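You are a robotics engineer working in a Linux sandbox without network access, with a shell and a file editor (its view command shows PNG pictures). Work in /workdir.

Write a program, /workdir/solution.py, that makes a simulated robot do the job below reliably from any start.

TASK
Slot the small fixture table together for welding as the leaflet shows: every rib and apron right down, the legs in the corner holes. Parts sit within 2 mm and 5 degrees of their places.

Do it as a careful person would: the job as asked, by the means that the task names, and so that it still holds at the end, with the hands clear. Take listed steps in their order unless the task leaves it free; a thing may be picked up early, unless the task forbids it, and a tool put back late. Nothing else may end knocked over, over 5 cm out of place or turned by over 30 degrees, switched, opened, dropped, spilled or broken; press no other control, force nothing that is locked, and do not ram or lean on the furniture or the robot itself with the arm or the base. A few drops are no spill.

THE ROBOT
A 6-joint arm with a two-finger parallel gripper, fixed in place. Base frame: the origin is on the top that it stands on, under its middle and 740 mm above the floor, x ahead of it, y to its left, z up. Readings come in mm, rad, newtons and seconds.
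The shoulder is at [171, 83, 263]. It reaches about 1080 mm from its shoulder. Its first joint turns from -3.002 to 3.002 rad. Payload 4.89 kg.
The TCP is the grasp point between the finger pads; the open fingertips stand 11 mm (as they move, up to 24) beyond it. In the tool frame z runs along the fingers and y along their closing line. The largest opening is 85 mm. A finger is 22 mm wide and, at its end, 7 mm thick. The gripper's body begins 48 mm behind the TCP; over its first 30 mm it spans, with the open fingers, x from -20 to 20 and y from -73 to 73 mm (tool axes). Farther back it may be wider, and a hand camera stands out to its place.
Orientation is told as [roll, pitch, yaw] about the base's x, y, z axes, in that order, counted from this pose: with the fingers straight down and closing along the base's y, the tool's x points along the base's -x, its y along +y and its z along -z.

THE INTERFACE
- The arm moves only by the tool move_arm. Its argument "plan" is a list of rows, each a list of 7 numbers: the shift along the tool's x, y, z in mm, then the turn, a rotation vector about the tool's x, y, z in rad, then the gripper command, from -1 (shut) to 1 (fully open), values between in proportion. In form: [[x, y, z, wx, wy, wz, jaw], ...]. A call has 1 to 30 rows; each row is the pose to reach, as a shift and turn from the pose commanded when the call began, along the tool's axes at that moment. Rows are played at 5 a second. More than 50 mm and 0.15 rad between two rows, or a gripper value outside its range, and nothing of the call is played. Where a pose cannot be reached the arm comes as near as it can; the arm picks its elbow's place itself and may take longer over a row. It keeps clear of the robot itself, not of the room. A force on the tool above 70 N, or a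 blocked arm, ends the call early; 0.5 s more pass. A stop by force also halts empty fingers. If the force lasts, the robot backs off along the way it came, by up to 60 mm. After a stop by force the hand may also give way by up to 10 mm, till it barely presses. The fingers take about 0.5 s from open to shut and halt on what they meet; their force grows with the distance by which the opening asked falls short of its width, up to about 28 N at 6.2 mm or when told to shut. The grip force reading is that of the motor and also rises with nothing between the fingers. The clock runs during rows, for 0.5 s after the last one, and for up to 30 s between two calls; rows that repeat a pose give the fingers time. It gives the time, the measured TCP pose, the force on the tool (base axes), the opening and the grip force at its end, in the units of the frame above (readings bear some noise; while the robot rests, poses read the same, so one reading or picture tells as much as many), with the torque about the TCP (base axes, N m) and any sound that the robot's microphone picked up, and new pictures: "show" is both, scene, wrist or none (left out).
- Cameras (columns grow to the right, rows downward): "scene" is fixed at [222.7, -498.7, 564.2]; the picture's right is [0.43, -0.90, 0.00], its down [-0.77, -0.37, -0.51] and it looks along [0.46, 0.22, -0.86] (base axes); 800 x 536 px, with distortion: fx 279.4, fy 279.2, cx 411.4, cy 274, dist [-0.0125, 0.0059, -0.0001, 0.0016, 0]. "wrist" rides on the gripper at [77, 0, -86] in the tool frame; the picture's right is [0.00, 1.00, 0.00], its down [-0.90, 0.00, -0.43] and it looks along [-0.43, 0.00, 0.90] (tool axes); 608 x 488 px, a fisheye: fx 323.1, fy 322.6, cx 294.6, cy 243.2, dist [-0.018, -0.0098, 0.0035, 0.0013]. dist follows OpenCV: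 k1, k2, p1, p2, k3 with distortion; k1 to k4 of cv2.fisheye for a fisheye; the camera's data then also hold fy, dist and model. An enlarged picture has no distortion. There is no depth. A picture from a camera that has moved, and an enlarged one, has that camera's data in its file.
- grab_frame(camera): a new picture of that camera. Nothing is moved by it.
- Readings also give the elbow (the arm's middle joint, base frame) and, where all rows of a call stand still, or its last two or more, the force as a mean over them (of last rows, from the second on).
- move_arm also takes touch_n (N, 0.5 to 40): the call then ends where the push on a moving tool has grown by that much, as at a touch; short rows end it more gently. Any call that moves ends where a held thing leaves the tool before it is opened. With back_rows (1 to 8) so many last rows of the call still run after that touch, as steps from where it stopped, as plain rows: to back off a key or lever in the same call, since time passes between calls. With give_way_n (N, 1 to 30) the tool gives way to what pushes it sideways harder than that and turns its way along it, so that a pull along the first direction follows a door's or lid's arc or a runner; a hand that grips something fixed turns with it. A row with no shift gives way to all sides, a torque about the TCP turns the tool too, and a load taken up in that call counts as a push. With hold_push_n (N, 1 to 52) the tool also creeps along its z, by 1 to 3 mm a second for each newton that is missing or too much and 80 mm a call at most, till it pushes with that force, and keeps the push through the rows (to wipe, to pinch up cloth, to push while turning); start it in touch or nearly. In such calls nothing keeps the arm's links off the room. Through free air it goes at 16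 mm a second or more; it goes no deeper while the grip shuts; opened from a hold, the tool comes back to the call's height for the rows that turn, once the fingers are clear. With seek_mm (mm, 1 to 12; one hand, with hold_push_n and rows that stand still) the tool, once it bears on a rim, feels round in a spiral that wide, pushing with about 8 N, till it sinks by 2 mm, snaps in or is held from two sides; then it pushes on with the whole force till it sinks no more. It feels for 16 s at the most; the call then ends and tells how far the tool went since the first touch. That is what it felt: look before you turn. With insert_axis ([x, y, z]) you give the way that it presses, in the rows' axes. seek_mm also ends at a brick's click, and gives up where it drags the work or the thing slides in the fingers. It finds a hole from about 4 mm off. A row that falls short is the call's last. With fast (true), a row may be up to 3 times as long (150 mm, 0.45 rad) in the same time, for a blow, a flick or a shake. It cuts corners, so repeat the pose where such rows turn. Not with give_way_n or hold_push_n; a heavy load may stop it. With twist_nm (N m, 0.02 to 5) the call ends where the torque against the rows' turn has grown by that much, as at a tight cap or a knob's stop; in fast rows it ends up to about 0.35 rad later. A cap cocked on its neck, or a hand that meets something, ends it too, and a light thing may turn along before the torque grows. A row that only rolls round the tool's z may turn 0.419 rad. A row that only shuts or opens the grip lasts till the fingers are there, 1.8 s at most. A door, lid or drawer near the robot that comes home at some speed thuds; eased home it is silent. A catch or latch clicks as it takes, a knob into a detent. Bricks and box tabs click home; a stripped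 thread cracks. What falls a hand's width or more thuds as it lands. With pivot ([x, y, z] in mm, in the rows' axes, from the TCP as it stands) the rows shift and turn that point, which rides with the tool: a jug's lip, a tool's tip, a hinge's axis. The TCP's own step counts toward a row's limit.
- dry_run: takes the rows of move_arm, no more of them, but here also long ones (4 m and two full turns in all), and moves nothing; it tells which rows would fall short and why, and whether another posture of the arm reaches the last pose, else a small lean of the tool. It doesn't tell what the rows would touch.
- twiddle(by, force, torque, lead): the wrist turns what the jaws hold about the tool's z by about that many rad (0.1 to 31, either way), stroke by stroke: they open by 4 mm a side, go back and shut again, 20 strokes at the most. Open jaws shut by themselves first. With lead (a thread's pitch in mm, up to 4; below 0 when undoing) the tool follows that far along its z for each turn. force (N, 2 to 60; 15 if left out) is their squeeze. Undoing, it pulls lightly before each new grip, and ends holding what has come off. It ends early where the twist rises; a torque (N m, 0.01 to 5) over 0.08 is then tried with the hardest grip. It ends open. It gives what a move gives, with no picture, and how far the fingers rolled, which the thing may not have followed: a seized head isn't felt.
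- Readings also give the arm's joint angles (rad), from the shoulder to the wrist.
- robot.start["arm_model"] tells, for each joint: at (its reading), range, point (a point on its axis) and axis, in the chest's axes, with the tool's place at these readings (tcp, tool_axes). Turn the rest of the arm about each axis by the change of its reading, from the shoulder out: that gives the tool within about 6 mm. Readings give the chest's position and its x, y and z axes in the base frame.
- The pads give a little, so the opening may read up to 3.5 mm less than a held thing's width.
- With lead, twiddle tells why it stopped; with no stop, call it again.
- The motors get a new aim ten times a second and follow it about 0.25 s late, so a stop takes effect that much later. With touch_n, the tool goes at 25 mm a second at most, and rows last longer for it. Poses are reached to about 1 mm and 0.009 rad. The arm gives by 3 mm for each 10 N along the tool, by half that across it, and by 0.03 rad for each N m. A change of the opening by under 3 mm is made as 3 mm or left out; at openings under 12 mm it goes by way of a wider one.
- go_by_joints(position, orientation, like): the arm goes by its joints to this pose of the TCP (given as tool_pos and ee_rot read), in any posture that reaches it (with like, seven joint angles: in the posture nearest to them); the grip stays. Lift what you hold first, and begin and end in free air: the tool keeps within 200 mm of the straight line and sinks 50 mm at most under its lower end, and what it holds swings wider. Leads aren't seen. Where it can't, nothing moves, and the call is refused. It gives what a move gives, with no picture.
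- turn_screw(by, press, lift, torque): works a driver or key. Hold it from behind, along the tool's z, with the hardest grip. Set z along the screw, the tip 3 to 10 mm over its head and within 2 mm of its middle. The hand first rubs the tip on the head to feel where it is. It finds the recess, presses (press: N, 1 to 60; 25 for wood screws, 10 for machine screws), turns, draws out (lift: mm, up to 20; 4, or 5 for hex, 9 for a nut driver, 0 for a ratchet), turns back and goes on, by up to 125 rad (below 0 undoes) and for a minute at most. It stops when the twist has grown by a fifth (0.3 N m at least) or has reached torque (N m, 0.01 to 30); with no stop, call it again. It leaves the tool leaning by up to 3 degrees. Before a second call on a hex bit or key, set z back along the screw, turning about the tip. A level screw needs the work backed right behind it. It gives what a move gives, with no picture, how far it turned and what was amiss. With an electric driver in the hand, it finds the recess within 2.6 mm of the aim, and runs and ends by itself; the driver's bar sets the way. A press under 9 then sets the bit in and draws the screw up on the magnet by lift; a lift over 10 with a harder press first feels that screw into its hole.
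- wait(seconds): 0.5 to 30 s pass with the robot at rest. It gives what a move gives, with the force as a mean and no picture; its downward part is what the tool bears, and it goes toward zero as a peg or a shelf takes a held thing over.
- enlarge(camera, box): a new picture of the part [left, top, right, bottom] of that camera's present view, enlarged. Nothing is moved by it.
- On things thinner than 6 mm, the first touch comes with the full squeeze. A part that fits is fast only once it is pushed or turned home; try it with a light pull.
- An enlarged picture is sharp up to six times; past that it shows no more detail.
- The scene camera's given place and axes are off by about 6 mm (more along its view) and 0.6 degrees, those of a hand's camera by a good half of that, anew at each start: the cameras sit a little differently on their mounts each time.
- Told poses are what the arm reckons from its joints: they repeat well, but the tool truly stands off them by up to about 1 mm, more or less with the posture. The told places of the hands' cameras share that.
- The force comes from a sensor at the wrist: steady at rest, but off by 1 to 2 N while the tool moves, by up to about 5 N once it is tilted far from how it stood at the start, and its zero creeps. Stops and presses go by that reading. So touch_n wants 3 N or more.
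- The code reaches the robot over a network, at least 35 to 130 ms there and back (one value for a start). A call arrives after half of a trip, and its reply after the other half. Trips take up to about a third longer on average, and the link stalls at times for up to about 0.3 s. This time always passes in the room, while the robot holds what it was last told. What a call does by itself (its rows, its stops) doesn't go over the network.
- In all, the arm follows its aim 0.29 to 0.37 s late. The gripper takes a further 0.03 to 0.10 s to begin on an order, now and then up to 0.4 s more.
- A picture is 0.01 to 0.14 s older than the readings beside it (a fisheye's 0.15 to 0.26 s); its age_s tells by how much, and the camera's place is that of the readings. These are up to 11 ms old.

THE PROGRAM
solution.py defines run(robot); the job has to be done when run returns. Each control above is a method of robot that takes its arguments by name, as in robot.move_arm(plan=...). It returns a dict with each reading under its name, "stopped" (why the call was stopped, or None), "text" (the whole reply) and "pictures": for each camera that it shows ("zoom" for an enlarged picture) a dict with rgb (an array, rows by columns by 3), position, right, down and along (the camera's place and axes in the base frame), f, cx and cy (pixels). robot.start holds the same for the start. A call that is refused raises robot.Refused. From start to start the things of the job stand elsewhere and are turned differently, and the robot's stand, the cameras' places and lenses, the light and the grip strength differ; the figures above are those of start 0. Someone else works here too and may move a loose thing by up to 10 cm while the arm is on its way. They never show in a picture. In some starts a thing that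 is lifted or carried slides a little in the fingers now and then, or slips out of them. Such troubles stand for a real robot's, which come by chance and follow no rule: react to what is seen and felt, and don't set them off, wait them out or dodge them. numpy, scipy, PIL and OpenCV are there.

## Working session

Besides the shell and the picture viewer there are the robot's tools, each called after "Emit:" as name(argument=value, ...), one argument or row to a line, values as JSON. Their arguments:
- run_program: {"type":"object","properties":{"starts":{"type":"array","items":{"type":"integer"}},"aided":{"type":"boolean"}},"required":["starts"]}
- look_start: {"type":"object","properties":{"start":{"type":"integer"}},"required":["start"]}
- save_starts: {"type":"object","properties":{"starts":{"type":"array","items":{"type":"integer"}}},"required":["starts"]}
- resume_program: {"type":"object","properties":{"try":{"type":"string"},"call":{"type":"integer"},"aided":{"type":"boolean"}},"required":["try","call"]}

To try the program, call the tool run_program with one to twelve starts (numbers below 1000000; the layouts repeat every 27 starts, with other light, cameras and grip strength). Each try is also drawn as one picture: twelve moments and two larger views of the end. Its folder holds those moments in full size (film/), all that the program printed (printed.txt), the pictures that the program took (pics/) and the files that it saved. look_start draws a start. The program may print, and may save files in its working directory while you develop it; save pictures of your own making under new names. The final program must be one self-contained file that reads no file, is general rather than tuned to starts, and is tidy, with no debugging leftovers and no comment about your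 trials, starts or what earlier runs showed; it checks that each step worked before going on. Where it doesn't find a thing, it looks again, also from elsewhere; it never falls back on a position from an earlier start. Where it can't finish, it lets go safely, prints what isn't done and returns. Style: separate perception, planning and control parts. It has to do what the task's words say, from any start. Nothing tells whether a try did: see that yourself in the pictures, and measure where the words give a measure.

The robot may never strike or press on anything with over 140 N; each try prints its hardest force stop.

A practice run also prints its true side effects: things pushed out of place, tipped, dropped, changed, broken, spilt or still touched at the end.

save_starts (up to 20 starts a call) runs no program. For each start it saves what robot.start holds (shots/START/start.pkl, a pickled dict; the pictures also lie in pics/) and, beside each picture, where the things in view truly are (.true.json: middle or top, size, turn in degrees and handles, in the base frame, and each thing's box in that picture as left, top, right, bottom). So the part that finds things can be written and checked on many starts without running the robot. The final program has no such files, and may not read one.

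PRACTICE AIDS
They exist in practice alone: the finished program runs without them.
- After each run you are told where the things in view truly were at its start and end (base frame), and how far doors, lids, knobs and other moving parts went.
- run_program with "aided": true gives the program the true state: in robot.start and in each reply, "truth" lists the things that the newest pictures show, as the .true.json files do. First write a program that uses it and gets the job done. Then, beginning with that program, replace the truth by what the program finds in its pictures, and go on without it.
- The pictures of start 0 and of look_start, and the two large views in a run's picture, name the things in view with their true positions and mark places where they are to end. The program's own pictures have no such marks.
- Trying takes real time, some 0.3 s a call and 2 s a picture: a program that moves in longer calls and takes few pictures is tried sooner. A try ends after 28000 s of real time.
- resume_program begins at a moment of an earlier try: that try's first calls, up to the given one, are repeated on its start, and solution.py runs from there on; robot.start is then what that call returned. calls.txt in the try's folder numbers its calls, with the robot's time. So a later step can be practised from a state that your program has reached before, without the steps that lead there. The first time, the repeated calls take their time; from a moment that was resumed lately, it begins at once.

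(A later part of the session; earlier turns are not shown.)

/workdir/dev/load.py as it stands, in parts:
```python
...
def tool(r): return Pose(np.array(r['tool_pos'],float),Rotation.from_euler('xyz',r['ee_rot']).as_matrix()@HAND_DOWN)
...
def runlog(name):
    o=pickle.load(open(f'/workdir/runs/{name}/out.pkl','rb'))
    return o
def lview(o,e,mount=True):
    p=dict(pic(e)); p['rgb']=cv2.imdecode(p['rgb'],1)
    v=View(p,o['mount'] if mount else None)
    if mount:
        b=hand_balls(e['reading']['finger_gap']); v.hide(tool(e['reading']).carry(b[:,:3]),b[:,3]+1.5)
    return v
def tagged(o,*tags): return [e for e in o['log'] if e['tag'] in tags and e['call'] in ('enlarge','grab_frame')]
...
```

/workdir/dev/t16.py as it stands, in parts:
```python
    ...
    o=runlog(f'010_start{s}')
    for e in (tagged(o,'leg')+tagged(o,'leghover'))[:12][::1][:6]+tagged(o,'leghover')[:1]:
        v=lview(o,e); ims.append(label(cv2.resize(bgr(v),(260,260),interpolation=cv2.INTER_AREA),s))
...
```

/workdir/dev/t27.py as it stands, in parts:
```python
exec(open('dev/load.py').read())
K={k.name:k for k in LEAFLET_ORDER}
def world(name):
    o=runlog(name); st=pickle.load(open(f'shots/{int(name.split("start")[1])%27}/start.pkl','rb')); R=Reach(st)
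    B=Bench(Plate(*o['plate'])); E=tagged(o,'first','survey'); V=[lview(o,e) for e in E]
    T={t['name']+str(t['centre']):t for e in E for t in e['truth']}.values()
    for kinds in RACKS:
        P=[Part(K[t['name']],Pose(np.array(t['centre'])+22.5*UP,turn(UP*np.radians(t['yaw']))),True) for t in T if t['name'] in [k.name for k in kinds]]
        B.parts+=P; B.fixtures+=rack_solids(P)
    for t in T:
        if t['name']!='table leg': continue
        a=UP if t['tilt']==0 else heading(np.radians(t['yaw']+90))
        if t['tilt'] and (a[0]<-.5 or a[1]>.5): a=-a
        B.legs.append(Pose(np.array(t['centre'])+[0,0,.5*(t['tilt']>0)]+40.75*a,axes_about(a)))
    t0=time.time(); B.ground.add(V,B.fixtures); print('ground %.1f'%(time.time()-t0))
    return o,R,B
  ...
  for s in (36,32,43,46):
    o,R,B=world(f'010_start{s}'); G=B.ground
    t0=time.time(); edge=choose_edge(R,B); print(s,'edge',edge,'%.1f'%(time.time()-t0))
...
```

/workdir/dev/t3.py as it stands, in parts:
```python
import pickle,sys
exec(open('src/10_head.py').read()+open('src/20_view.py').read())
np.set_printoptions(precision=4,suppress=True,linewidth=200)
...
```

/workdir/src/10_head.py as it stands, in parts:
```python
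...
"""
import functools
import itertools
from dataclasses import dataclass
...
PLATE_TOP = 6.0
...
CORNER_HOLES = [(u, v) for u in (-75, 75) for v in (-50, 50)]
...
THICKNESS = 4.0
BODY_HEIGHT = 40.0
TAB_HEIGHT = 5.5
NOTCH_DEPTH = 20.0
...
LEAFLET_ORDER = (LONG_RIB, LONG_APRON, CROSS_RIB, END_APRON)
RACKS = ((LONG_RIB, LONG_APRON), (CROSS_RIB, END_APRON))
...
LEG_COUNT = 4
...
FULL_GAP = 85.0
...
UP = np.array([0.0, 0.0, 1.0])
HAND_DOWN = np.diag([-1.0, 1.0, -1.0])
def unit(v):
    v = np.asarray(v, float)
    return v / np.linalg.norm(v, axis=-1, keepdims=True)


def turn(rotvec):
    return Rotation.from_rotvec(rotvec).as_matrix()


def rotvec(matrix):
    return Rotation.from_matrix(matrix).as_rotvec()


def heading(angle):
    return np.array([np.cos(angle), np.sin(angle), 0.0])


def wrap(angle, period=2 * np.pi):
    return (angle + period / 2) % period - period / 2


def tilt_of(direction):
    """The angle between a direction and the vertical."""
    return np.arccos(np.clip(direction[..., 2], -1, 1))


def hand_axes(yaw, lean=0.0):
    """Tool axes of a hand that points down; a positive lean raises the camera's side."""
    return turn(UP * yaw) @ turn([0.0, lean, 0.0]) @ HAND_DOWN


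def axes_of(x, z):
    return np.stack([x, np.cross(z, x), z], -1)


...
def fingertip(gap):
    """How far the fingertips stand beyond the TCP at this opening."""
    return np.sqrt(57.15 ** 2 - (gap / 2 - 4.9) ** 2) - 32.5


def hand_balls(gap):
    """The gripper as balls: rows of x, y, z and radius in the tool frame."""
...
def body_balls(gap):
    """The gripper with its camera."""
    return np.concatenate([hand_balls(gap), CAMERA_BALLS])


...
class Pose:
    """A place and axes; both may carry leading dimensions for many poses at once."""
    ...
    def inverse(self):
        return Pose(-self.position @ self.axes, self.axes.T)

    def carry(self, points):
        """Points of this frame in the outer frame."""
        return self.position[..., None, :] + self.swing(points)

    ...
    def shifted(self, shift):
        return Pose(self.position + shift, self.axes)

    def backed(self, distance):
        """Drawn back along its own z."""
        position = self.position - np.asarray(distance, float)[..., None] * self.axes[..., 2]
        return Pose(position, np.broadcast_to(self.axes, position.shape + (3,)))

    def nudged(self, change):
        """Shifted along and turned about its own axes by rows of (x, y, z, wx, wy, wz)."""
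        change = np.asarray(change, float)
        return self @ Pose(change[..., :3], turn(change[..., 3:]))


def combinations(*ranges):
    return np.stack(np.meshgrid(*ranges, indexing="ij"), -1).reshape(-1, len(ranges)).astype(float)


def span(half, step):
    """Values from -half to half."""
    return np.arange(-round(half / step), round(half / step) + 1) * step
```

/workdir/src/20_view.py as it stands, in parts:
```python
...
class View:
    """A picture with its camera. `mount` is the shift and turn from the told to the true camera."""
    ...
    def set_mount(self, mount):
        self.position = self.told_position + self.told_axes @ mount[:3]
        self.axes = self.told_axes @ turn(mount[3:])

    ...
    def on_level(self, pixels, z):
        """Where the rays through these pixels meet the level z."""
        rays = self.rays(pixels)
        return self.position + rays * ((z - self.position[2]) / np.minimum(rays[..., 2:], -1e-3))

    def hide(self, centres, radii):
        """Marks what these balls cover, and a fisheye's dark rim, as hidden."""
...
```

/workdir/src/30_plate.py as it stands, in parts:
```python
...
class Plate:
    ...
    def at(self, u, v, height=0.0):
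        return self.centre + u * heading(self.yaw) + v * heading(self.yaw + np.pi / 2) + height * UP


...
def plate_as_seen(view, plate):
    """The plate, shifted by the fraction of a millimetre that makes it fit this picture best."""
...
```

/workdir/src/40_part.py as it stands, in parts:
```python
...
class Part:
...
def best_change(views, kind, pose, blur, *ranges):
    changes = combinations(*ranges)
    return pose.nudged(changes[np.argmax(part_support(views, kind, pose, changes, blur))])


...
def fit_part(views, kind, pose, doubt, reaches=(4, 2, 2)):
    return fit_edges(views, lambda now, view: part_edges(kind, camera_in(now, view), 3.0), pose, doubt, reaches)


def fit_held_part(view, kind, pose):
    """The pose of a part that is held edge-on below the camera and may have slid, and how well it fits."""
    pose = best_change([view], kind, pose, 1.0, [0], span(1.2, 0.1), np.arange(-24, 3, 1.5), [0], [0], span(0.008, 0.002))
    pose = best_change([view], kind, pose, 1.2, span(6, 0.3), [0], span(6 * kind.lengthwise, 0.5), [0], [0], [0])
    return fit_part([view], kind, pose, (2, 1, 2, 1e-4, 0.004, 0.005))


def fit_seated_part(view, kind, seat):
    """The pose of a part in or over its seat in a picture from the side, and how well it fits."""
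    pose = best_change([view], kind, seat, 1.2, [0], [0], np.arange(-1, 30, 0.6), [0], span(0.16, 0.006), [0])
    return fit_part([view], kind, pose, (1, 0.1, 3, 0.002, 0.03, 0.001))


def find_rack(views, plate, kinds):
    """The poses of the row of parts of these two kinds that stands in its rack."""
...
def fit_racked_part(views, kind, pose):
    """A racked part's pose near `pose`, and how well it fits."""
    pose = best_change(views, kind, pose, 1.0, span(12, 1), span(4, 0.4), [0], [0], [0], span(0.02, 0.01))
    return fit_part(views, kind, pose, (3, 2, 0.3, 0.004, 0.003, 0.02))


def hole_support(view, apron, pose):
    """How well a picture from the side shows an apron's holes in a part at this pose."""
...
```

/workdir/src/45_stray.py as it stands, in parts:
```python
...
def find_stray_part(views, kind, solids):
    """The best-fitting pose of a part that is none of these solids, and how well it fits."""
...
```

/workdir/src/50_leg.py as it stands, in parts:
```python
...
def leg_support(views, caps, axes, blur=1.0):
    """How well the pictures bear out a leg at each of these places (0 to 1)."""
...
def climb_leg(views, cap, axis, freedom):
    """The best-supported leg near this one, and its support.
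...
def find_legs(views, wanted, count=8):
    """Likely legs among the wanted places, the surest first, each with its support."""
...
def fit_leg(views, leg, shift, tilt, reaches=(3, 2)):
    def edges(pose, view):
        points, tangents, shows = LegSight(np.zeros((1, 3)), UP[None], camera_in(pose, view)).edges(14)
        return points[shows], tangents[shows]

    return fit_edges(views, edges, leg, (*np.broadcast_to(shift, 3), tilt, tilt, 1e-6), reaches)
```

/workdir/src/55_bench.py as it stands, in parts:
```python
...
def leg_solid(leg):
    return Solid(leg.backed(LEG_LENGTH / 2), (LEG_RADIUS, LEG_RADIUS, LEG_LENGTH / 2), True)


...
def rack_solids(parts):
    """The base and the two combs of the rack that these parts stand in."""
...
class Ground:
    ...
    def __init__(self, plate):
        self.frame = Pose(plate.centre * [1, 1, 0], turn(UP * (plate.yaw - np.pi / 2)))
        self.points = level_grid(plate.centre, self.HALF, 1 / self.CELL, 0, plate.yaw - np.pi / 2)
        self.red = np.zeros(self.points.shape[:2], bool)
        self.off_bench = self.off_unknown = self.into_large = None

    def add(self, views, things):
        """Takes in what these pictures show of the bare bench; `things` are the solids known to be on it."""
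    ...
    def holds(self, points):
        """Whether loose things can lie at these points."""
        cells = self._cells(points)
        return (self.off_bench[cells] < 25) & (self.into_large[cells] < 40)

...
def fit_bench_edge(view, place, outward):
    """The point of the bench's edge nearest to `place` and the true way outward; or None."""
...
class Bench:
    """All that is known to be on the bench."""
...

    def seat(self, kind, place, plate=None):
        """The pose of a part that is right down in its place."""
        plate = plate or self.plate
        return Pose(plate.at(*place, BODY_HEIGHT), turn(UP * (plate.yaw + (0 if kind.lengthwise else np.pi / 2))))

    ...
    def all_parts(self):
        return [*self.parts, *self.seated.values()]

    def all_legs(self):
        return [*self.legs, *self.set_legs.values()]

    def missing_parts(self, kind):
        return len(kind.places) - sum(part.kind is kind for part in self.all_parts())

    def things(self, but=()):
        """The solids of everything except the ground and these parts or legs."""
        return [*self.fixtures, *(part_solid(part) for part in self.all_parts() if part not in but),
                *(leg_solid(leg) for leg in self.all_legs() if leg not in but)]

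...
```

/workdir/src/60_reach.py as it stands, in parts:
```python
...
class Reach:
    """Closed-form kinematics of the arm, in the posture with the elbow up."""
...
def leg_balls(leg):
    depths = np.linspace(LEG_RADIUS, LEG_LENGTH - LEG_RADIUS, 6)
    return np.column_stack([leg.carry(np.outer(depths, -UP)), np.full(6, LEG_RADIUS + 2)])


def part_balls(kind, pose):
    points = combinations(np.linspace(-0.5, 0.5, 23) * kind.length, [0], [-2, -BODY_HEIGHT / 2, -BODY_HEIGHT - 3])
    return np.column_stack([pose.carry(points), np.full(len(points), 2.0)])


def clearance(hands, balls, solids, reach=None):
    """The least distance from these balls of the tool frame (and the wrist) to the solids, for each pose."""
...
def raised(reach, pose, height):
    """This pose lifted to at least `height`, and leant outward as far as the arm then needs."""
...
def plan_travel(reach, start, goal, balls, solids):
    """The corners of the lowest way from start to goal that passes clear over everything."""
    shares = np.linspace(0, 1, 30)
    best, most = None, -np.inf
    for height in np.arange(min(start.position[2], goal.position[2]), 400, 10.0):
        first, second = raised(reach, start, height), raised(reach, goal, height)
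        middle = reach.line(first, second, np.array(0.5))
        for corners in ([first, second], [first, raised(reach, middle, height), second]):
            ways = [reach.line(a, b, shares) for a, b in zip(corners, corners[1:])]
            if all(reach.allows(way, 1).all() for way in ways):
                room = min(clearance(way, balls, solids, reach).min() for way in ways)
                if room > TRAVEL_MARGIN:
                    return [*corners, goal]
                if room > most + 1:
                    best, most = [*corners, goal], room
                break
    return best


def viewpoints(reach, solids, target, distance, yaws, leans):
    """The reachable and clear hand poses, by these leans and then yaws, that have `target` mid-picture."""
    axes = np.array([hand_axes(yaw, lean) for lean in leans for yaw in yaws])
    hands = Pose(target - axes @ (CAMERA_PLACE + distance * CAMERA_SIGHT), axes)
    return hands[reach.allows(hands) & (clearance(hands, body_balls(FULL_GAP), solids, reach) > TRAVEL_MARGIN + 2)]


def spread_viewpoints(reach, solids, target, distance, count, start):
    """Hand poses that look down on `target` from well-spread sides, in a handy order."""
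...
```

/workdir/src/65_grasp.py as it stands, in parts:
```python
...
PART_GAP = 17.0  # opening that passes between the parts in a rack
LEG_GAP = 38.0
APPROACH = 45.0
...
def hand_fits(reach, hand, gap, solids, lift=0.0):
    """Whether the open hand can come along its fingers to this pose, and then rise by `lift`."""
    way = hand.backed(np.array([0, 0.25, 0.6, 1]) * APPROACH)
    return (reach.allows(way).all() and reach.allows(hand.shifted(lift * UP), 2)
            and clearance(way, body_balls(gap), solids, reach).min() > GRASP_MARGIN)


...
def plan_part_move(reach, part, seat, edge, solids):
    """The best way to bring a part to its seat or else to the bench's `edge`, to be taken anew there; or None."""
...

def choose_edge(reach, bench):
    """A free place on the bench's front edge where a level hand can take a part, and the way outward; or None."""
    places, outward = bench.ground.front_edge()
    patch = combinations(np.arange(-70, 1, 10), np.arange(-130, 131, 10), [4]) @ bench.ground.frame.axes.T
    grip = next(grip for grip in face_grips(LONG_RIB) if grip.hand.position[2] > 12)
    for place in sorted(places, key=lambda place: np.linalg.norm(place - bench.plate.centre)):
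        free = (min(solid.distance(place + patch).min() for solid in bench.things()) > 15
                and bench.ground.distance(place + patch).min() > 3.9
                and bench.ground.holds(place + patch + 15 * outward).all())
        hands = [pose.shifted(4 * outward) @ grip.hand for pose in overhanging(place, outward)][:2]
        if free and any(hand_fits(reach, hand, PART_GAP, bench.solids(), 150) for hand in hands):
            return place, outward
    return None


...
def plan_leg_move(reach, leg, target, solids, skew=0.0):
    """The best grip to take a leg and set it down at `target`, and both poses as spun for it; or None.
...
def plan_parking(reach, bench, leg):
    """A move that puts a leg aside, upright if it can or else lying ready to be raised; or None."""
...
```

```bash
cd /workdir; cat > src/70_arm.py <<'EOF'
# ======================================================================================
# Control: the arm and the hand camera
# ======================================================================================

class Setback(Exception):
    """A step did not work out; the job looks afresh and tries again."""


class Arm:
    def __init__(self, robot):
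        self.robot = robot
        self.reach = Reach(robot.start)
        self.mount = np.zeros(6)
        self.held_width = None
        self._read(robot.start)
        self.aim = self.pose
        self.opening = min(self.gap, FULL_GAP)

    def _read(self, reply):
        self.pose = Pose(np.array(reply["tool_pos"], float),
                         Rotation.from_euler("xyz", reply["ee_rot"]).as_matrix() @ HAND_DOWN)
        self.gap = float(reply["finger_gap"])

    def _is_at(self, pose, distance, angle):
        return (np.abs(self.pose.position - pose.position).max() < distance
                and np.abs(rotvec(self.pose.axes @ pose.axes.T)).max() < angle)

    def _play(self, poses, **options):
        """Plays the poses as rows; tells whether all of them ran."""
        jaw = float(np.clip(2 * self.opening / FULL_GAP - 1, -1, 1))
        for first in range(0, len(poses), 30):
            batch = poses[first:first + 30]
            steps = [self.aim.inverse() @ pose for pose in batch]
            try:
                reply = self.robot.move_arm(plan=[[*map(float, step.position), *map(float, rotvec(step.axes)), jaw]
                                                  for step in steps], **options)
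            except self.robot.Refused as refusal:
                raise Setback(f"a move was refused: {refusal}") from refusal
            self._read(reply)
            ran = not reply["stopped"] and "out of reach" not in reply["text"]
            self.aim = batch[-1] if ran and self._is_at(batch[-1], 6, 0.05) else self.pose
            if self.held_width and abs(self.gap - self.held_width) > 2.5:
                self.held_width = self.gap if self.gap > 1.5 else None
                raise Setback("the held thing slipped in or out of the fingers")
            if not ran:
                return False
        return True

    def _rows(self, start, goal, step):
        """Rows from start to goal, at most `step` apart, that begin and end gently."""
        for count in itertools.count(1):
            shares = np.arange(count + 1) / count
            line = self.reach.line(start, goal, shares - 0.09 * np.sin(2 * np.pi * shares))
            turns = rotvec(np.swapaxes(line.axes[:-1], 1, 2) @ line.axes[1:])
            if (np.linalg.norm(np.diff(line.position, axis=0), axis=1).max() <= step
                    and np.linalg.norm(turns, axis=1).max() <= 0.14):
                return [line[i] for i in range(1, count + 1)]

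    def move(self, *goals, step=45.0):
        """Goes through these poses in free air and comes to rest at the last."""
        rows = [row for start, goal in zip((self.aim, *goals), goals) for row in self._rows(start, goal, step)]
        if not self._play(rows + rows[-1:]):
            raise Setback("the arm did not get where it was sent")

    def settle(self, goal, step=15.0):
        """Goes to a pose as exactly as the arm's smallest steps allow."""
        self.move(goal, step=step)
        if not self._is_at(goal, 0.8, 0.007):
            shift, twist = goal.position - self.pose.position, rotvec(goal.axes @ self.pose.axes.T)
            self.move(Pose(goal.position + shift * (np.abs(shift) > 0.7),
                           turn(twist * (np.abs(twist) > 0.006)) @ goal.axes))
            self.aim = goal

    def feel(self, goal, force, step=5.0):
        """Goes slowly towards a pose; tells whether it touched something on the way."""
        return not self._play(self._rows(self.aim, goal, step), touch_n=force)

    def seek_down(self, force, width):
        """Pushes straight down with this force and feels round for the way in."""
        self._play([self.aim] * 4, hold_push_n=force, seek_mm=width, insert_axis=list(map(float, -self.aim.axes[2])))
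        self.aim = self.pose

    def open(self, gap):
        self.held_width = None
        self.opening = gap
        self._play([self.aim] * 3)

    def grip(self, widths):
        """Shuts the fingers on a thing of one of these widths."""
        gap, self.opening = self.opening, 0.0
        self._play([self.aim] * 4)
        if self.gap < 1.5 or not any(-3.6 < self.gap - width < 2.5 for width in widths):
            self.open(gap)
            raise Setback("the fingers did not close on the thing")
        self.held_width = self.gap

    def travel(self, goal, solids, gap=None, load=None):
        """Goes to a pose over all these solids, with the `load` balls in hand or else to arrive with this gap."""
        if gap is not None and gap < self.opening:
            self.opening = gap
        balls = [body_balls(round(self.gap)), body_balls(self.opening) if load is None else load]
        way = plan_travel(self.reach, self.aim, goal, np.concatenate(balls), solids)
        if way is None:
            raise Setback("there is no way for the arm to go")
        self.move(*way, step=45.0 if load is None else 30.0)
        if gap is not None and gap > self.opening:
            self.open(gap)

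    def look(self, box=None):
        """A new picture of the hand camera, enlarged if a box is given."""
        reply = self.robot.enlarge(camera="wrist", box=list(box)) if box else self.robot.grab_frame(camera="wrist")
        view = View(reply["pictures"]["zoom" if box else "wrist"], self.mount)
        balls = hand_balls(self.gap)
        view.hide(self.pose.carry(balls[:, :3]), balls[:, 3] + 1.5)
        return view


EOF
cat > src/75_scout.py <<'EOF'
# ======================================================================================
# Control: looking about
# ======================================================================================

WIDE_BOX = (125, 60, 465, 400)
SIDE_BOX = (140, 90, 450, 370)
CLOSE_BOX = (185, 130, 405, 350)
AHEAD_BOX = (175, 0, 415, 320)
HELD_BOX = (145, 90, 445, 390)
LOOKOUT_HEIGHT = 370.0
# Places to survey the bench from, as (u, v) of the plate.
SURVEY = ((-400, -70), (-250, -150), (-80, -50), (110, -130), (300, -40))
WIDER_SURVEY = ((480, -130), (200, 80), (-20, -200), (-230, 80), (-420, -190), (-520, 40))


class Scout:
    """Moves the hand camera about and keeps the record of the bench up to date."""

    def __init__(self, arm):
        self.arm, self.reach = arm, arm.reach
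        self.bench = None
        self.last_seen = None  # where to begin the search for a lost thing

    def look_from(self, hand, box=None):
        self.arm.travel(hand, self.bench.solids(), FULL_GAP)
        return self.arm.look(box)

    def look_at(self, target, distance, yaws, leans, box=None):
        """A picture from the first of these hand poses that can be taken up, or None."""
        hands = viewpoints(self.reach, self.bench.solids(), target, distance, yaws, leans)
        return self.look_from(hands[0], box) if len(hands.position) else None

    def look_round(self, target, distance, count, box):
        hands = spread_viewpoints(self.reach, self.bench.solids(), target, distance, count, self.arm.aim)
        return [self.look_from(hand, box) for hand in hands]

    def overview(self, target):
        """A list of one wide picture from high above, or of none."""
        yaws = self.reach.bearing(target) - np.array([2.6, 1.6, 0])
        for distance in (380, 340, 300):
            if view := self.look_at(target, distance, yaws, (0.44, 0.55, 0.3)):
                return [view]
        return []

    def survey(self, places):
        return [view for place in places for view in self.overview(self.bench.plate.at(*place))]

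    def find_plate(self):
        """Looks out from places round the robot, first where the scene camera points, till the plate shows."""
        scene = View(self.arm.robot.start["pictures"]["scene"])
        ahead = self.reach.bearing((scene.position + scene.on_level(scene.centre, 0)) / 2)
        self.arm.move(raised(self.reach, self.arm.aim, LOOKOUT_HEIGHT))
        self.arm.open(FULL_GAP)
        for bearing in ahead + np.array([0, 0.4, -0.4, 0.8, -0.8, 1.2, -1.2]):
            place = self.reach.shoulder * [1, 1, 0] + 590 * heading(bearing) + LOOKOUT_HEIGHT * UP
            self.arm.move(Pose(place, hand_axes(bearing + 0.9, 0.3)))
            if plate := find_plate(self.arm.look()):
                faces_robot = (self.reach.shoulder - plate.centre) @ heading(plate.yaw + np.pi / 2) > 0
                return Plate(plate.centre, plate.yaw + np.pi * (not faces_robot))
        raise Setback("the top plate is nowhere to be seen")

    def calibrate(self):
        """Fits the camera's mount and the plate's exact place to close pictures from four sides."""
        plate, views = self.bench.plate, []
        for distance in (260, 230):
            for quarter, (u, v) in enumerate(((50, 0), (-40, -30), (30, 30), (-50, -30))):
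                yaws = plate.yaw - quarter * np.pi / 2 + np.array([0, -0.3, 0.3, -0.6, 0.6])
                views.append(self.look_at(plate.at(u, v), distance, yaws, (0.21, 0.35), WIDE_BOX))
            views = [view for view in views if view]
            if len(views) >= 3:
                mount, fitted, share = calibrate(views, plate)
                if share > 0.5:
                    return mount, fitted
        raise Setback("the hand camera could not be calibrated on the plate")

    def get_bearings(self):
        """Finds the plate, the racks and the legs."""
        self.bench = Bench(self.find_plate())
        views = self.survey(SURVEY)
        self.bench.ground.add(views, self.bench.things())
        self.arm.mount, plate = self.calibrate()
        for view in views:
            view.set_mount(self.arm.mount)
        self.bench = Bench(plate)
        rows = [[Part(kinds[0], pose) for pose in find_rack(views, plate, kinds)] for kinds in RACKS]
        self.bench.fixtures += [solid for row in rows for solid in rack_solids(row)]
        self.bench.ground.add(views, self.bench.things())
        self.bench.legs_unknown = True
        for kinds, row in zip(RACKS, rows):
            self.read_rack(kinds, [part.pose for part in row])
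        self.add_legs(views)
        self.last_seen = plate.centre

    def read_rack(self, kinds, poses):
        """Tells the ribs from the aprons in a rack by the holes that show from the side."""
        rib, apron = kinds
        middle = np.mean([pose.position for pose in poses], 0) - 15 * UP
        across = np.arctan2(*poses[0].axes[1::-1, 1])
        sides = sorted((across, across + np.pi), key=lambda yaw: abs(wrap(yaw - self.reach.bearing(middle) + 0.5)))
        parts = []
        for yaw in sides:
            if view := self.look_at(middle, 300, yaw + np.array([0, 0.3, -0.3]), (-0.15, -0.05), SIDE_BOX):
                fits = [fit_racked_part([view], rib, pose) for pose in poses]
                found = [Part(apron if hole_support(view, apron, pose) > 0.17 else rib, pose, True)
                         for pose, share in fits if share > 0.35]
                if len(found) > len(parts) and all(sum(p.kind is kind for p in found) <= len(kind.places) for kind in kinds):
                    parts = found
            if len(parts) == len(poses):
                break
        self.bench.parts += parts

    def is_new_leg(self, caps):
        apart = [np.linalg.norm(caps - leg.position, axis=-1) > 20 for leg in self.bench.all_legs()]
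        return np.all([self.bench.ground.holds(caps), *apart], 0)

    def inspect_leg(self, guess):
        """The leg that is at or near this pose, as close pictures show it; or None."""
        views = self.look_round(guess.backed(30).position, 240, 2, CLOSE_BOX)
        if len(views) < 2:
            return None
        leg = surest_leg(views, guess, lambda caps: (np.linalg.norm(caps - guess.position, axis=-1) < 50)
                         & self.is_new_leg(caps))
        self.bench.ground.add(views, [*self.bench.things(), *([leg_solid(leg)] if leg else [])])
        return leg

    def add_legs(self, views):
        """Has a close look at what these pictures show as legs, till all legs are known."""
        for guess, support in find_legs(views, self.is_new_leg) if len(views) > 1 else ():
            if self.bench.missing_legs() and support > 0.3 and self.is_new_leg(guess.position):
                if leg := self.inspect_leg(guess):
                    self.bench.legs.append(leg)

    def reinspect_leg(self, leg):
        """Replaces a loose leg's record by a fresh one, which it returns; None if the leg is gone."""
        self.bench.legs.remove(leg)
        self.last_seen = leg.position
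        if fresh := self.inspect_leg(leg):
            self.bench.legs.append(fresh)
        return fresh

    def glance_at_legs(self):
        """Makes sure that the loose legs are still where they were."""
        if self.bench.legs:
            caps, axes = (np.array(group) for group in zip(*((leg.position, leg.axes[:, 2]) for leg in self.bench.legs)))
            views = self.overview((caps.min(0) + caps.max(0)) * [0.5, 0.5, 0])
            for leg, support in zip(list(self.bench.legs), leg_support(views, caps, axes, 1.5)):
                if support < 0.3:
                    self.reinspect_leg(leg)

    def search_places(self):
        """Places to search: where the thing was last seen, then round that, then all over the bench."""
        start = self.last_seen * [1, 1, 0]
        near = [start + 130 * heading(angle) for angle in np.arange(4) * np.pi / 2]
        far = [self.bench.plate.at(u, v, -PLATE_TOP) for u in np.arange(-450, 451, 180) for v in (60, -120)]
        far.sort(key=lambda place: np.linalg.norm(place - start))
        return [place + 20 * UP for place in (start, *near, *far) if place is start or self.bench.ground.holds(place)]

    def search_legs(self):
        for places in (None, SURVEY, WIDER_SURVEY):
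            if self.bench.missing_legs():
                self.add_legs(self.survey(places) if places else self.look_round(self.search_places()[0], 300, 3, WIDE_BOX))

    def search_part(self, kind):
        """Looks for a part of this kind that is not accounted for; tells whether it turned up."""
        known = [self.bench.fixtures[0], *map(part_solid, self.bench.all_parts())]
        for place in self.search_places():
            views = self.look_round(place, 300, 3, WIDE_BOX)
            pose, share = find_stray_part(views, kind, known) if len(views) > 1 else (None, 0)
            if share > 0.45 and np.linalg.norm((middle := pose.backed(BODY_HEIGHT / 2).position) - place) > 45:
                views = self.look_round(middle, 300, 3, WIDE_BOX) or views
                pose, share = max(find_stray_part(views, kind, known), fit_part(views, kind, pose, (2, 2, 2, 0.06, 0.02, 0.02)),
                                  key=lambda fit: fit[1])
            if share > 0.6:
                self.bench.parts.append(Part(kind, pose))
                self.bench.ground.add(views, self.bench.things())
                return True
        return False

    def find_edge(self):
        """A free place on the bench's front edge, measured closely, and the way outward; or None."""
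        if edge := choose_edge(self.reach, self.bench):
            place, outward = edge
            yaws = np.arctan2(outward[1], outward[0]) + np.array([0, 0.4, -0.4])
            view = self.look_at(place, 260, yaws, (0.25, 0.1), SIDE_BOX)
            return view and fit_bench_edge(view, place, outward)
        return None

    def gauge(self, part):
        """The pose of a part that was put in its seat, as a picture from the side shows it; or None."""
        across = np.arctan2(*part.pose.axes[1::-1, 1])
        sides = sorted((across, across + np.pi), key=lambda yaw: abs(wrap(yaw - self.reach.bearing(part.pose.position) + 0.5)))
        for yaw in sides:
            if view := self.look_at(part.pose.position, 260, yaw + np.array([0, 0.3, -0.3]), (-0.2, -0.1), SIDE_BOX):
                shift = plate_as_seen(view, self.bench.plate).centre - self.bench.plate.centre
                pose, share = fit_seated_part(view, part.kind, part.pose.shifted(shift))
                if share > 0.5:
                    return pose
        return None


EOF
cat > src/80_job.py <<'EOF'
# ======================================================================================
# Control: the job
# ======================================================================================

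MOST_TRIES = 10  # for one place on the plate, steps on the way included
SLIDE_ROOM = 20.0  # what a held thing may have slid down before it is looked at
SEATED_WITHIN = 2.0


class Job:
    def __init__(self, robot):
        self.arm = Arm(robot)
        self.reach = self.arm.reach
        self.scout = Scout(self.arm)
        self.shaken = False  # something may have struck the work since it was last checked

    @property
    def bench(self):
        return self.scout.bench

    def open_steps(self):
        """What is still to be put in, in the leaflet's order: (kind, place), with no kind for a leg."""
        steps = [(kind, place) for kind in LEAFLET_ORDER for place in kind.places] + [(None, hole) for hole in CORNER_HOLES]
        done = {**self.bench.seated, **self.bench.set_legs} if self.bench else {}
        return [step for step in steps if step[1] not in done]

    def carry_out(self):
        if not any(self.attempt(self.scout.get_bearings) for _ in range(2)):
            return
        tries = collections.Counter()
        while steps := self.open_steps():
            tries[steps[0]] += 1
            if tries[steps[0]] > MOST_TRIES:
                return
            self.attempt(self.advance)

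    def attempt(self, action):
        try:
            action()
            return True
        except Setback as setback:
            print(f"Setback: {setback}.")
            self.shaken = True
            self.let_go()
            return False

    def let_go(self):
        """Sets down what the hand holds, if anything, and draws the hand back."""
        arm = self.arm
        self.scout.last_seen = arm.pose.position
        with contextlib.suppress(Setback):
            if arm.held_width:
                arm.feel(arm.aim.shifted(-arm.aim.position[2] * UP), 5)
        with contextlib.suppress(Setback):
            if arm.opening == 0:
                arm.open(min(arm.gap + 12, FULL_GAP))
            arm.feel(raised(self.reach, arm.aim.backed(APPROACH), 0), 15)

    def advance(self):
        """Brings the record up to date and takes the next open step a stage further."""
        self.scout.glance_at_legs()
        self.scout.search_legs()
        if self.shaken:
            self.check_work()
        kind, place = self.open_steps()[0]
        if kind:
            self.advance_part(kind, place)
        else:
            self.advance_leg(place)
        still_open = self.open_steps()
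        if not still_open or kind and not still_open[0][0]:
            self.check_work()

    def check_work(self):
        """Goes over all that has been put in."""
        for place in list(self.bench.seated):
            self.press_home(place)
        for hole in list(self.bench.set_legs):
            self.check_leg(hole)
        self.shaken = False

    # ---- ribs and aprons ----

    def advance_part(self, kind, place):
        bench = self.bench
        if bench.missing_parts(kind) > 0:
            self.scout.search_part(kind)
        parts = sorted((part for part in bench.parts if part.kind is kind), key=lambda part: part.racked)
        if not parts:
            raise Setback(f"no {kind.name} was found")
        part, seat = parts[0], bench.seat(kind, place)
        solids = bench.solids(but=[part, *bench.legs])
        move = plan_part_move(self.reach, part, seat, None, solids)
        if not move and not part.racked:
            move = plan_part_move(self.reach, part, seat, self.scout.find_edge(), solids)
        if not move:
            bench.parts.remove(part)
            raise Setback(f"the {kind.name} cannot be grasped where it is")
        if leg := leg_in_the_way(self.reach, bench.legs, part, move):
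            self.park(leg)
            return
        held = self.take_part(part, move.grip)
        if move.final:
            self.slot_in(kind, place, held, move.target)
            self.press_home(place)
        else:
            self.lay_down(kind, held, move)

    def take_part(self, part, grip):
        """Grasps and lifts a part; returns its pose in the hand."""
        arm, pose = self.arm, part.pose
        arm.travel((pose @ grip.hand).backed(80 if part.racked else APPROACH), self.bench.solids(), grip.gap)
        self.bench.parts.remove(part)
        if part.racked:
            pose, share = fit_racked_part([arm.look(AHEAD_BOX)], part.kind, pose)
            if share < 0.55:
                raise Setback(f"the {part.kind.name} has left its rack")
        hand = pose @ grip.hand
        if grip.width == THICKNESS:
            self.reach_for(hand)
            arm.grip([THICKNESS])
            held = between_pads(arm.pose.inverse() @ pose)
        else:
            retreat = fingertip(grip.width) - fingertip(grip.gap)
            self.reach_for(hand.backed(4))
            if arm.feel(hand.backed(-retreat - 1.5), 3.5, step=1.5):
                arm.move(arm.aim.backed(retreat))
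            arm.grip([BODY_HEIGHT, BODY_HEIGHT + TAB_HEIGHT])
            held = grip.hand.inverse().backed((grip.width - arm.gap) / 2)
        arm.move(arm.aim.shifted(25 * UP), step=12)
        return held

    def reach_for(self, hand):
        """Brings the open fingers along their length to this pose, stopping at a touch."""
        self.arm.settle(hand.backed(np.linalg.norm(hand.position - self.arm.aim.position)))
        if self.arm.feel(hand, 5) and np.linalg.norm(self.arm.pose.position - hand.position) > 3:
            raise Setback("a finger met something on the way to a grasp")

    def slot_in(self, kind, place, held, target):
        """Lowers the held part into its place and lets go of it."""
        arm, bench = self.arm, self.bench
        hanging = 4 + (TAB_HEIGHT if kind.lengthwise else BODY_HEIGHT)
        standing = 3.0 if kind.lengthwise else NOTCH_DEPTH - 1
        for _ in range(3):
            arm.travel((target @ held.inverse()).shifted((hanging + SLIDE_ROOM) * UP), bench.solids(),
                       load=part_balls(kind, held))
            view = arm.look(AHEAD_BOX)
            pose, share = fit_held_part(view, kind, arm.pose @ held)
            if share < 0.6:
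                raise Setback(f"the {kind.name} is not in the hand as it was grasped")
            held = arm.pose.inverse() @ pose
            hand = target.shifted(plate_as_seen(view, bench.plate).centre - bench.plate.centre) @ held.inverse()
            arm.settle(hand.shifted(hanging * UP))
            if self.lower(hand, 7, 2) < standing:
                break
        self.release(PART_GAP)
        bench.seated[place] = Part(kind, target)

    def lower(self, hand, force, seek):
        """Lowers the hand to this pose, feeling for the way in; returns how far above it the hand stays."""
        def height():
            return self.arm.pose.position[2] - hand.position[2]

        self.arm.feel(hand.shifted(-5 * UP), force, step=3)
        for _ in range(3):
            before = height()
            if before < 1.5:
                break
            self.arm.seek_down(force + 4, seek)
            if height() > before - 2:
                break
        return height()

    def release(self, gap):
        self.arm.open(gap)
        self.arm.move(self.arm.aim.backed(APPROACH), step=15)

    def lay_down(self, kind, held, move):
        """Lays the held part flat over the bench's edge, to be taken anew."""
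        hand = move.target @ held.inverse()
        self.arm.travel(hand.shifted(30 * UP), self.bench.solids(), load=part_balls(kind, held))
        self.arm.feel(hand.shifted(-3 * UP), 4, step=2.5)
        self.release(move.grip.gap)
        self.scout.last_seen = move.target.position

    def press_home(self, place):
        """Checks that a part is right down, and presses on it where it stands proud."""
        arm, part = self.arm, self.bench.seated[place]
        ends = np.outer((-0.37, 0.37), [part.kind.length, 0, 0])
        for force in (15, 25, 35, None):
            pose = self.scout.gauge(part)
            if pose is None:
                break
            rises = (pose.carry(ends / 0.74) - part.pose.carry(ends / 0.74))[:, 2]
            if rises.max() < SEATED_WITHIN:
                return
            hand = force and plan_press(self.reach, pose, pose.carry(ends)[np.argmax(rises)], self.bench.solids(but=[part]))
            if not hand:
                self.bench.parts.append(Part(part.kind, pose))
                break
            arm.travel(hand.shifted(35 * UP), self.bench.solids(), 0.0)
            arm.feel(hand.shifted(-(rises.max() + force / 3) * UP), force, step=2.5)
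            arm.move(hand.shifted(35 * UP), step=15)
        del self.bench.seated[place]
        raise Setback(f"a {part.kind.name} is not down in its place")

    # ---- legs ----

    def advance_leg(self, hole):
        """Puts a leg in this hole, or brings one to where it can be taken for that."""
        bench = self.bench
        for known in sorted(bench.legs, key=lambda leg: (bench.fixtures[0].distance(leg.backed(40).position * [1, 1, 0]) > 20,
                                                        leg.axes[2, 2] < 0.9)):
            leg = self.scout.reinspect_leg(known)
            if not leg:
                raise Setback("a leg is no longer where it was")
            if plan := plan_leg_move(self.reach, leg, bench.socket(hole), bench.solids(but=[leg])):
                self.move_leg(leg, *plan, seek=4)
                bench.set_legs[hole] = bench.socket(hole)
                self.check_leg(hole)
                return
        if not bench.legs:
            raise Setback("no leg was found")
        self.park(*bench.legs)

    def park(self, *legs):
        """Moves one of these legs to a free place."""
        for known in legs:
            leg = self.scout.reinspect_leg(known)
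            if plan := leg and plan_parking(self.reach, self.bench, leg):
                self.move_leg(leg, *plan)
                self.bench.legs.append(plan[2])
                self.scout.reinspect_leg(plan[2])
                return
        raise Setback("a leg cannot be grasped where it is")

    def move_leg(self, leg, grip, start, target, seek=None):
        arm, bench = self.arm, self.bench
        hand = start @ grip.hand
        arm.travel(hand.backed(APPROACH), bench.solids(), grip.gap)
        bench.legs.remove(leg)
        self.reach_for(hand)
        arm.grip([grip.width])
        held = grip.hand.inverse()
        arm.move(arm.aim.shifted(25 * UP), step=12)
        hanging = (BODY_HEIGHT + TAB_HEIGHT) * bool(seek) + SLIDE_ROOM
        arm.travel((target @ grip.hand).shifted(hanging * UP), bench.solids(), load=leg_balls(held))
        held = fit_held_leg(arm.look(HELD_BOX), arm.pose, held)
        hand = target @ held.inverse()
        arm.settle(hand.shifted(hanging * UP))
        if not seek:
            arm.feel(hand.shifted(-5 * UP), 4, step=2.5)
        elif self.lower(hand, 6, seek) > 3.5:
            arm.seek_down(10, 2 * seek)
        self.release(LEG_GAP - 5)

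    def check_leg(self, hole):
        socket = self.bench.set_legs.pop(hole)
        leg = self.scout.inspect_leg(socket)
        if leg and stands_in(leg, socket):
            self.bench.set_legs[hole] = socket
            return
        self.bench.legs += [leg] if leg else []
        raise Setback("a leg is not down in its hole")

    def finish(self):
        with contextlib.suppress(Setback):
            if self.arm.held_width:
                self.let_go()
            self.arm.move(raised(self.reach, self.arm.aim, 250))
        missing = [f"{kind.name if kind else 'leg'} at {place}" for kind, place in self.open_steps()]
        print("Not done: " + ", ".join(missing) + "." if missing else "The table is slotted together.")


def run(robot):
    job = Job(robot)
    job.carry_out()
    job.finish()
EOF
python - <<'EOF'
def sub(f,a,b):
    s=open(f).read(); assert a in s,(f,a); open(f,'w').write(s.replace(a,b))
sub('src/10_head.py','import functools\n','import collections\nimport contextlib\nimport functools\n')
sub('src/75_scout.py','        self.bench.legs_unknown = True\n','')
sub('src/55_bench.py','''    def things(self''','''    def missing_legs(self):
        return LEG_COUNT - len(self.all_legs())

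    def things(self''')
sub('src/55_bench.py','''        self.off_bench = self.off_unknown = self.into_large = None
''','''        self.off_bench = self.off_unknown = self.into_large = np.full(self.red.shape, -1e3)
''')
sub('src/55_bench.py','''    def seat(self, kind, place, plate=None):
        """The pose of a part that is right down in its place."""
        plate = plate or self.plate
        return Pose(plate.at(*place, BODY_HEIGHT), turn(UP * (plate.yaw + (0 if kind.lengthwise else np.pi / 2))))''','''    def seat(self, kind, place):
        """The pose of a part that is right down in its place."""
        return Pose(self.plate.at(*place, BODY_HEIGHT), turn(UP * (self.plate.yaw + np.pi / 2 * (not kind.lengthwise))))''')
sub('src/40_part.py','''    return fit_part([view], kind, pose, (2, 1, 2, 1e-4, 0.004, 0.005))
''','''    fit = fit_part([view], kind, found, (2, 1, 2, 1e-4, 0.004, 0.005))
    sunk = (pose.inverse() @ fit[0]).position[2]
    return fit if sunk < -2 else fit_part([view], kind, fit[0].backed(sunk), (2, 1, 0.05, 1e-4, 0.004, 0.005))
''')
sub('src/40_part.py','''    pose = best_change([view], kind, pose, 1.0, [0], span(1.2, 0.1), np.arange(-24, 3, 1.5), [0], [0], span(0.008, 0.002))
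    pose = best_change([view], kind, pose, 1.2, span(6, 0.3)''','''    found = best_change([view], kind, pose, 1.0, [0], span(2.4, 0.12), np.arange(-24, 3, 1.5), [0], [0], span(0.008, 0.002))
    found = best_change([view], kind, found, 1.2, span(6, 0.3)''')
s=open('src/50_leg.py').read().rstrip()
s+='''


def surest_leg(views, guess, wanted):
    """The leg that close pictures show at `guess` or another wanted place, or None."""
    guesses = [climb_leg(views, guess.position, guess.axes[:, 2], np.array([(1, 1, 1), (0, 0, 0)])),
               *find_legs(views, wanted, 3)]
    fits = [(*fit_leg(views, leg, 2, 0.05, (5, 3, 2)), support) for leg, support in guesses]
    leg, share, support = max(fits, key=lambda fit: fit[1] + fit[2] / 2)
    if share + support / 2 < 0.93:
        return None
    return Pose(leg.position, np.eye(3)) if tilt_of(leg.axes[:, 2]) < 0.025 else leg


def fit_held_leg(view, hand, held):
    """A leg's pose in the hand, which differs from `held` where a picture shows that it has slid."""
    slides = combinations(span(18, 1.5), [0], span(18, 1.5), [0], span(0.24, 0.06), [0])
    centre = Pose(held.position + held.axes[:, 2] * ((15 * UP - held.position) @ held.axes[:, 2]), np.eye(3))
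    options = centre.nudged(slides) @ (centre.inverse() @ held)
    legs = hand @ options
    support = leg_support([view], legs.position, legs.axes[..., 2], 1.5) - 0.002 * np.linalg.norm(slides * [1, 1, 1, 0, 40, 0], axis=1)
    leg, share = fit_leg([view], legs[np.argmax(support)], 1.5, 0.02)
    found = hand.inverse() @ leg
    return found if share > 0.6 and np.linalg.norm(found.position - held.position) > 3.5 else held


def stands_in(leg, socket):
    shift = leg.position - socket.position
    return np.linalg.norm(shift[:2]) < 5 and abs(shift[2]) < 2.7 and tilt_of(leg.axes[:, 2]) < 0.07


'''
open('src/50_leg.py','w').write(s)
sub('src/65_grasp.py','''def choose_edge(reach, bench):''','''def between_pads(held):
    """The pose in the hand that the flat pads leave a part in."""
    x = unit(held.axes[:, 0] * [1, 0, 1])
    return Pose(held.position * [1, 0, 1], axes_of(x, np.cross(x, [0, np.sign(held.axes[1, 1]), 0])))


def leg_in_the_way(reach, legs, part, move):
    """A loose leg that the hand or the part would come too near in this move, or None."""
    balls = np.concatenate([body_balls(move.grip.gap), part_balls(part.kind, move.grip.hand.inverse())])
    ways = [(pose @ move.grip.hand).shifted(np.outer(np.arange(0, 100, 15), UP)) for pose in (part.pose, move.target)]
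    for leg in legs:
        if min(clearance(Pose(way.position, way.axes[None]), balls, [leg_solid(leg)]).min() for way in ways) < 7:
            return leg
    return None


def plan_press(reach, pose, point, solids):
    """The hand's pose with its shut fingertips on this point of a part's top edge, or None."""
    along = np.arctan2(*pose.axes[1::-1, 0])
    hands = [Pose(point + fingertip(0) * UP, hand_axes(along + yaw)) for yaw in np.array([1, -1, 0.5, -0.5, 1.5, -1.5]) * np.pi / 2]
    return next((hand for hand in hands if hand_fits(reach, hand.shifted(4 * UP), 0.0, solids)), None)


def choose_edge(reach, bench):''')
sub('src/65_grasp.py','leg_in_the_way(reach, legs','leg_in_the_way(legs')
sub('src/80_job.py','leg_in_the_way(self.reach, bench.legs','leg_in_the_way(bench.legs')
sub('src/65_grasp.py','clearance(Pose(way.position, way.axes[None]), balls','clearance(way, balls')
EOF
cat > dev/t28.py <<'EOF'
exec(open('dev/load.py').read())
for s in (29,30,32,34,36,43,46):
    o=runlog(f'010_start{s}'); out=[]
    for e in tagged(o,'leghover'):
        v=lview(o,e); exp=Pose(*e['exp'][:2]); h=tool(e['reading']); held=h.inverse()@exp
        tr=min([t for t in e['truth'] if t['name']=='table leg'],key=lambda t:np.linalg.norm(t['centre']-exp.position))
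        t0=time.time()
        slides = combinations(span(18, 1.5), [0], span(18, 1.5), [0], span(0.24, 0.06), [0])
        centre = Pose(held.position + held.axes[:, 2] * ((15 * UP - held.position) @ held.axes[:, 2]), np.eye(3))
        legs = h @ (centre.nudged(slides) @ (centre.inverse() @ held))
        support = leg_support([v], legs.position, legs.axes[..., 2], 1.5) - 0.002 * np.linalg.norm(slides * [1, 1, 1, 0, 40, 0], axis=1)
        leg, share = fit_leg([v], legs[np.argmax(support)], 1.5, 0.02)
        out.append('%s %s t%.0f %.2f %.2f|'%((tr['centre']-exp.backed(40.75).position).round(),(leg.backed(40.75).position-exp.backed(40.75).position).round(1),np.degrees(np.arccos(leg.axes[:,2]@exp.axes[:,2])),support.max(),share))
    print(s,*out)
EOF
python dev/t28.py
```

```text
29 [-0.  0. -0.] [ 0.1  1.  -0.2] t1 0.75 0.75| [-0.  0.  1.] [0.9 0.7 1. ] t1 0.67 0.90| [-0.  1.  0.] [ 2.8 -3.4 -6.9] t4 0.67 0.63| [ 0.  0. -0.] [  2.9  -9.3 -14.7] t10 0.58 0.55|
30 [-0. -0. -0.] [-0.1 -1.3  0.5] t5 0.62 0.62| [-0. -1. -0.] [  1.4 -10.6  -8.2] t8 0.64 0.41| [1. 0. 0.] [-0.1  0.7 -1. ] t1 0.79 1.00| [ 0.  0. -1.] [-1.   1.4  0.4] t1 0.69 0.96|
32 [-0.  0.  1.] [ 1.4 -2.1  0.4] t2 0.71 0.64| [ 1. -0. -1.] [ 1.2 -1.6  5.7] t3 0.57 0.60|
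34 [3. 1. 0.] [-2.9  7.5  4.5] t14 0.52 0.30| [-0.  0. -0.] [ 1.4 -0.2 -0.1] t0 0.59 0.85| [ 0.  0. -0.] [  4.6 -10.4  -5.8] t9 0.55 0.44| [ 1.  0. -0.] [  3.8 -15.3 -11. ] t10 0.51 0.39|
36 [ 1.  1. -1.] [ 0.8 -0.8  0.1] t6 0.63 0.63| [ 0.  1. -0.] [ 0.8  0.6 -1.4] t1 0.61 0.98| [ 1.  0. -0.] [0.5 1.8 0.2] t1 0.71 0.90|
43 [0. 0. 1.] [-0.4 -2.3 -0.8] t1 0.66 0.84| [1. 0. 0.] [ 0.3 -2.  -1.2] t0 0.75 0.96| [ 1.  1. -0.] [ 2.2 -5.7 -6.7] t4 0.62 0.63|
46 [-1.  0.  0.] [-0.5  0.7  1.1] t1 0.75 0.78| [-1.  1.  0.] [-0.1  0.5  0.1] t1 0.80 0.98| [ 0. -0.  1.] [ 0.9 -0.2  0.5] t1 0.66 0.87| [-0.  0. -1.] [ 0.  -0.5  0. ] t1 0.77 0.90|
```

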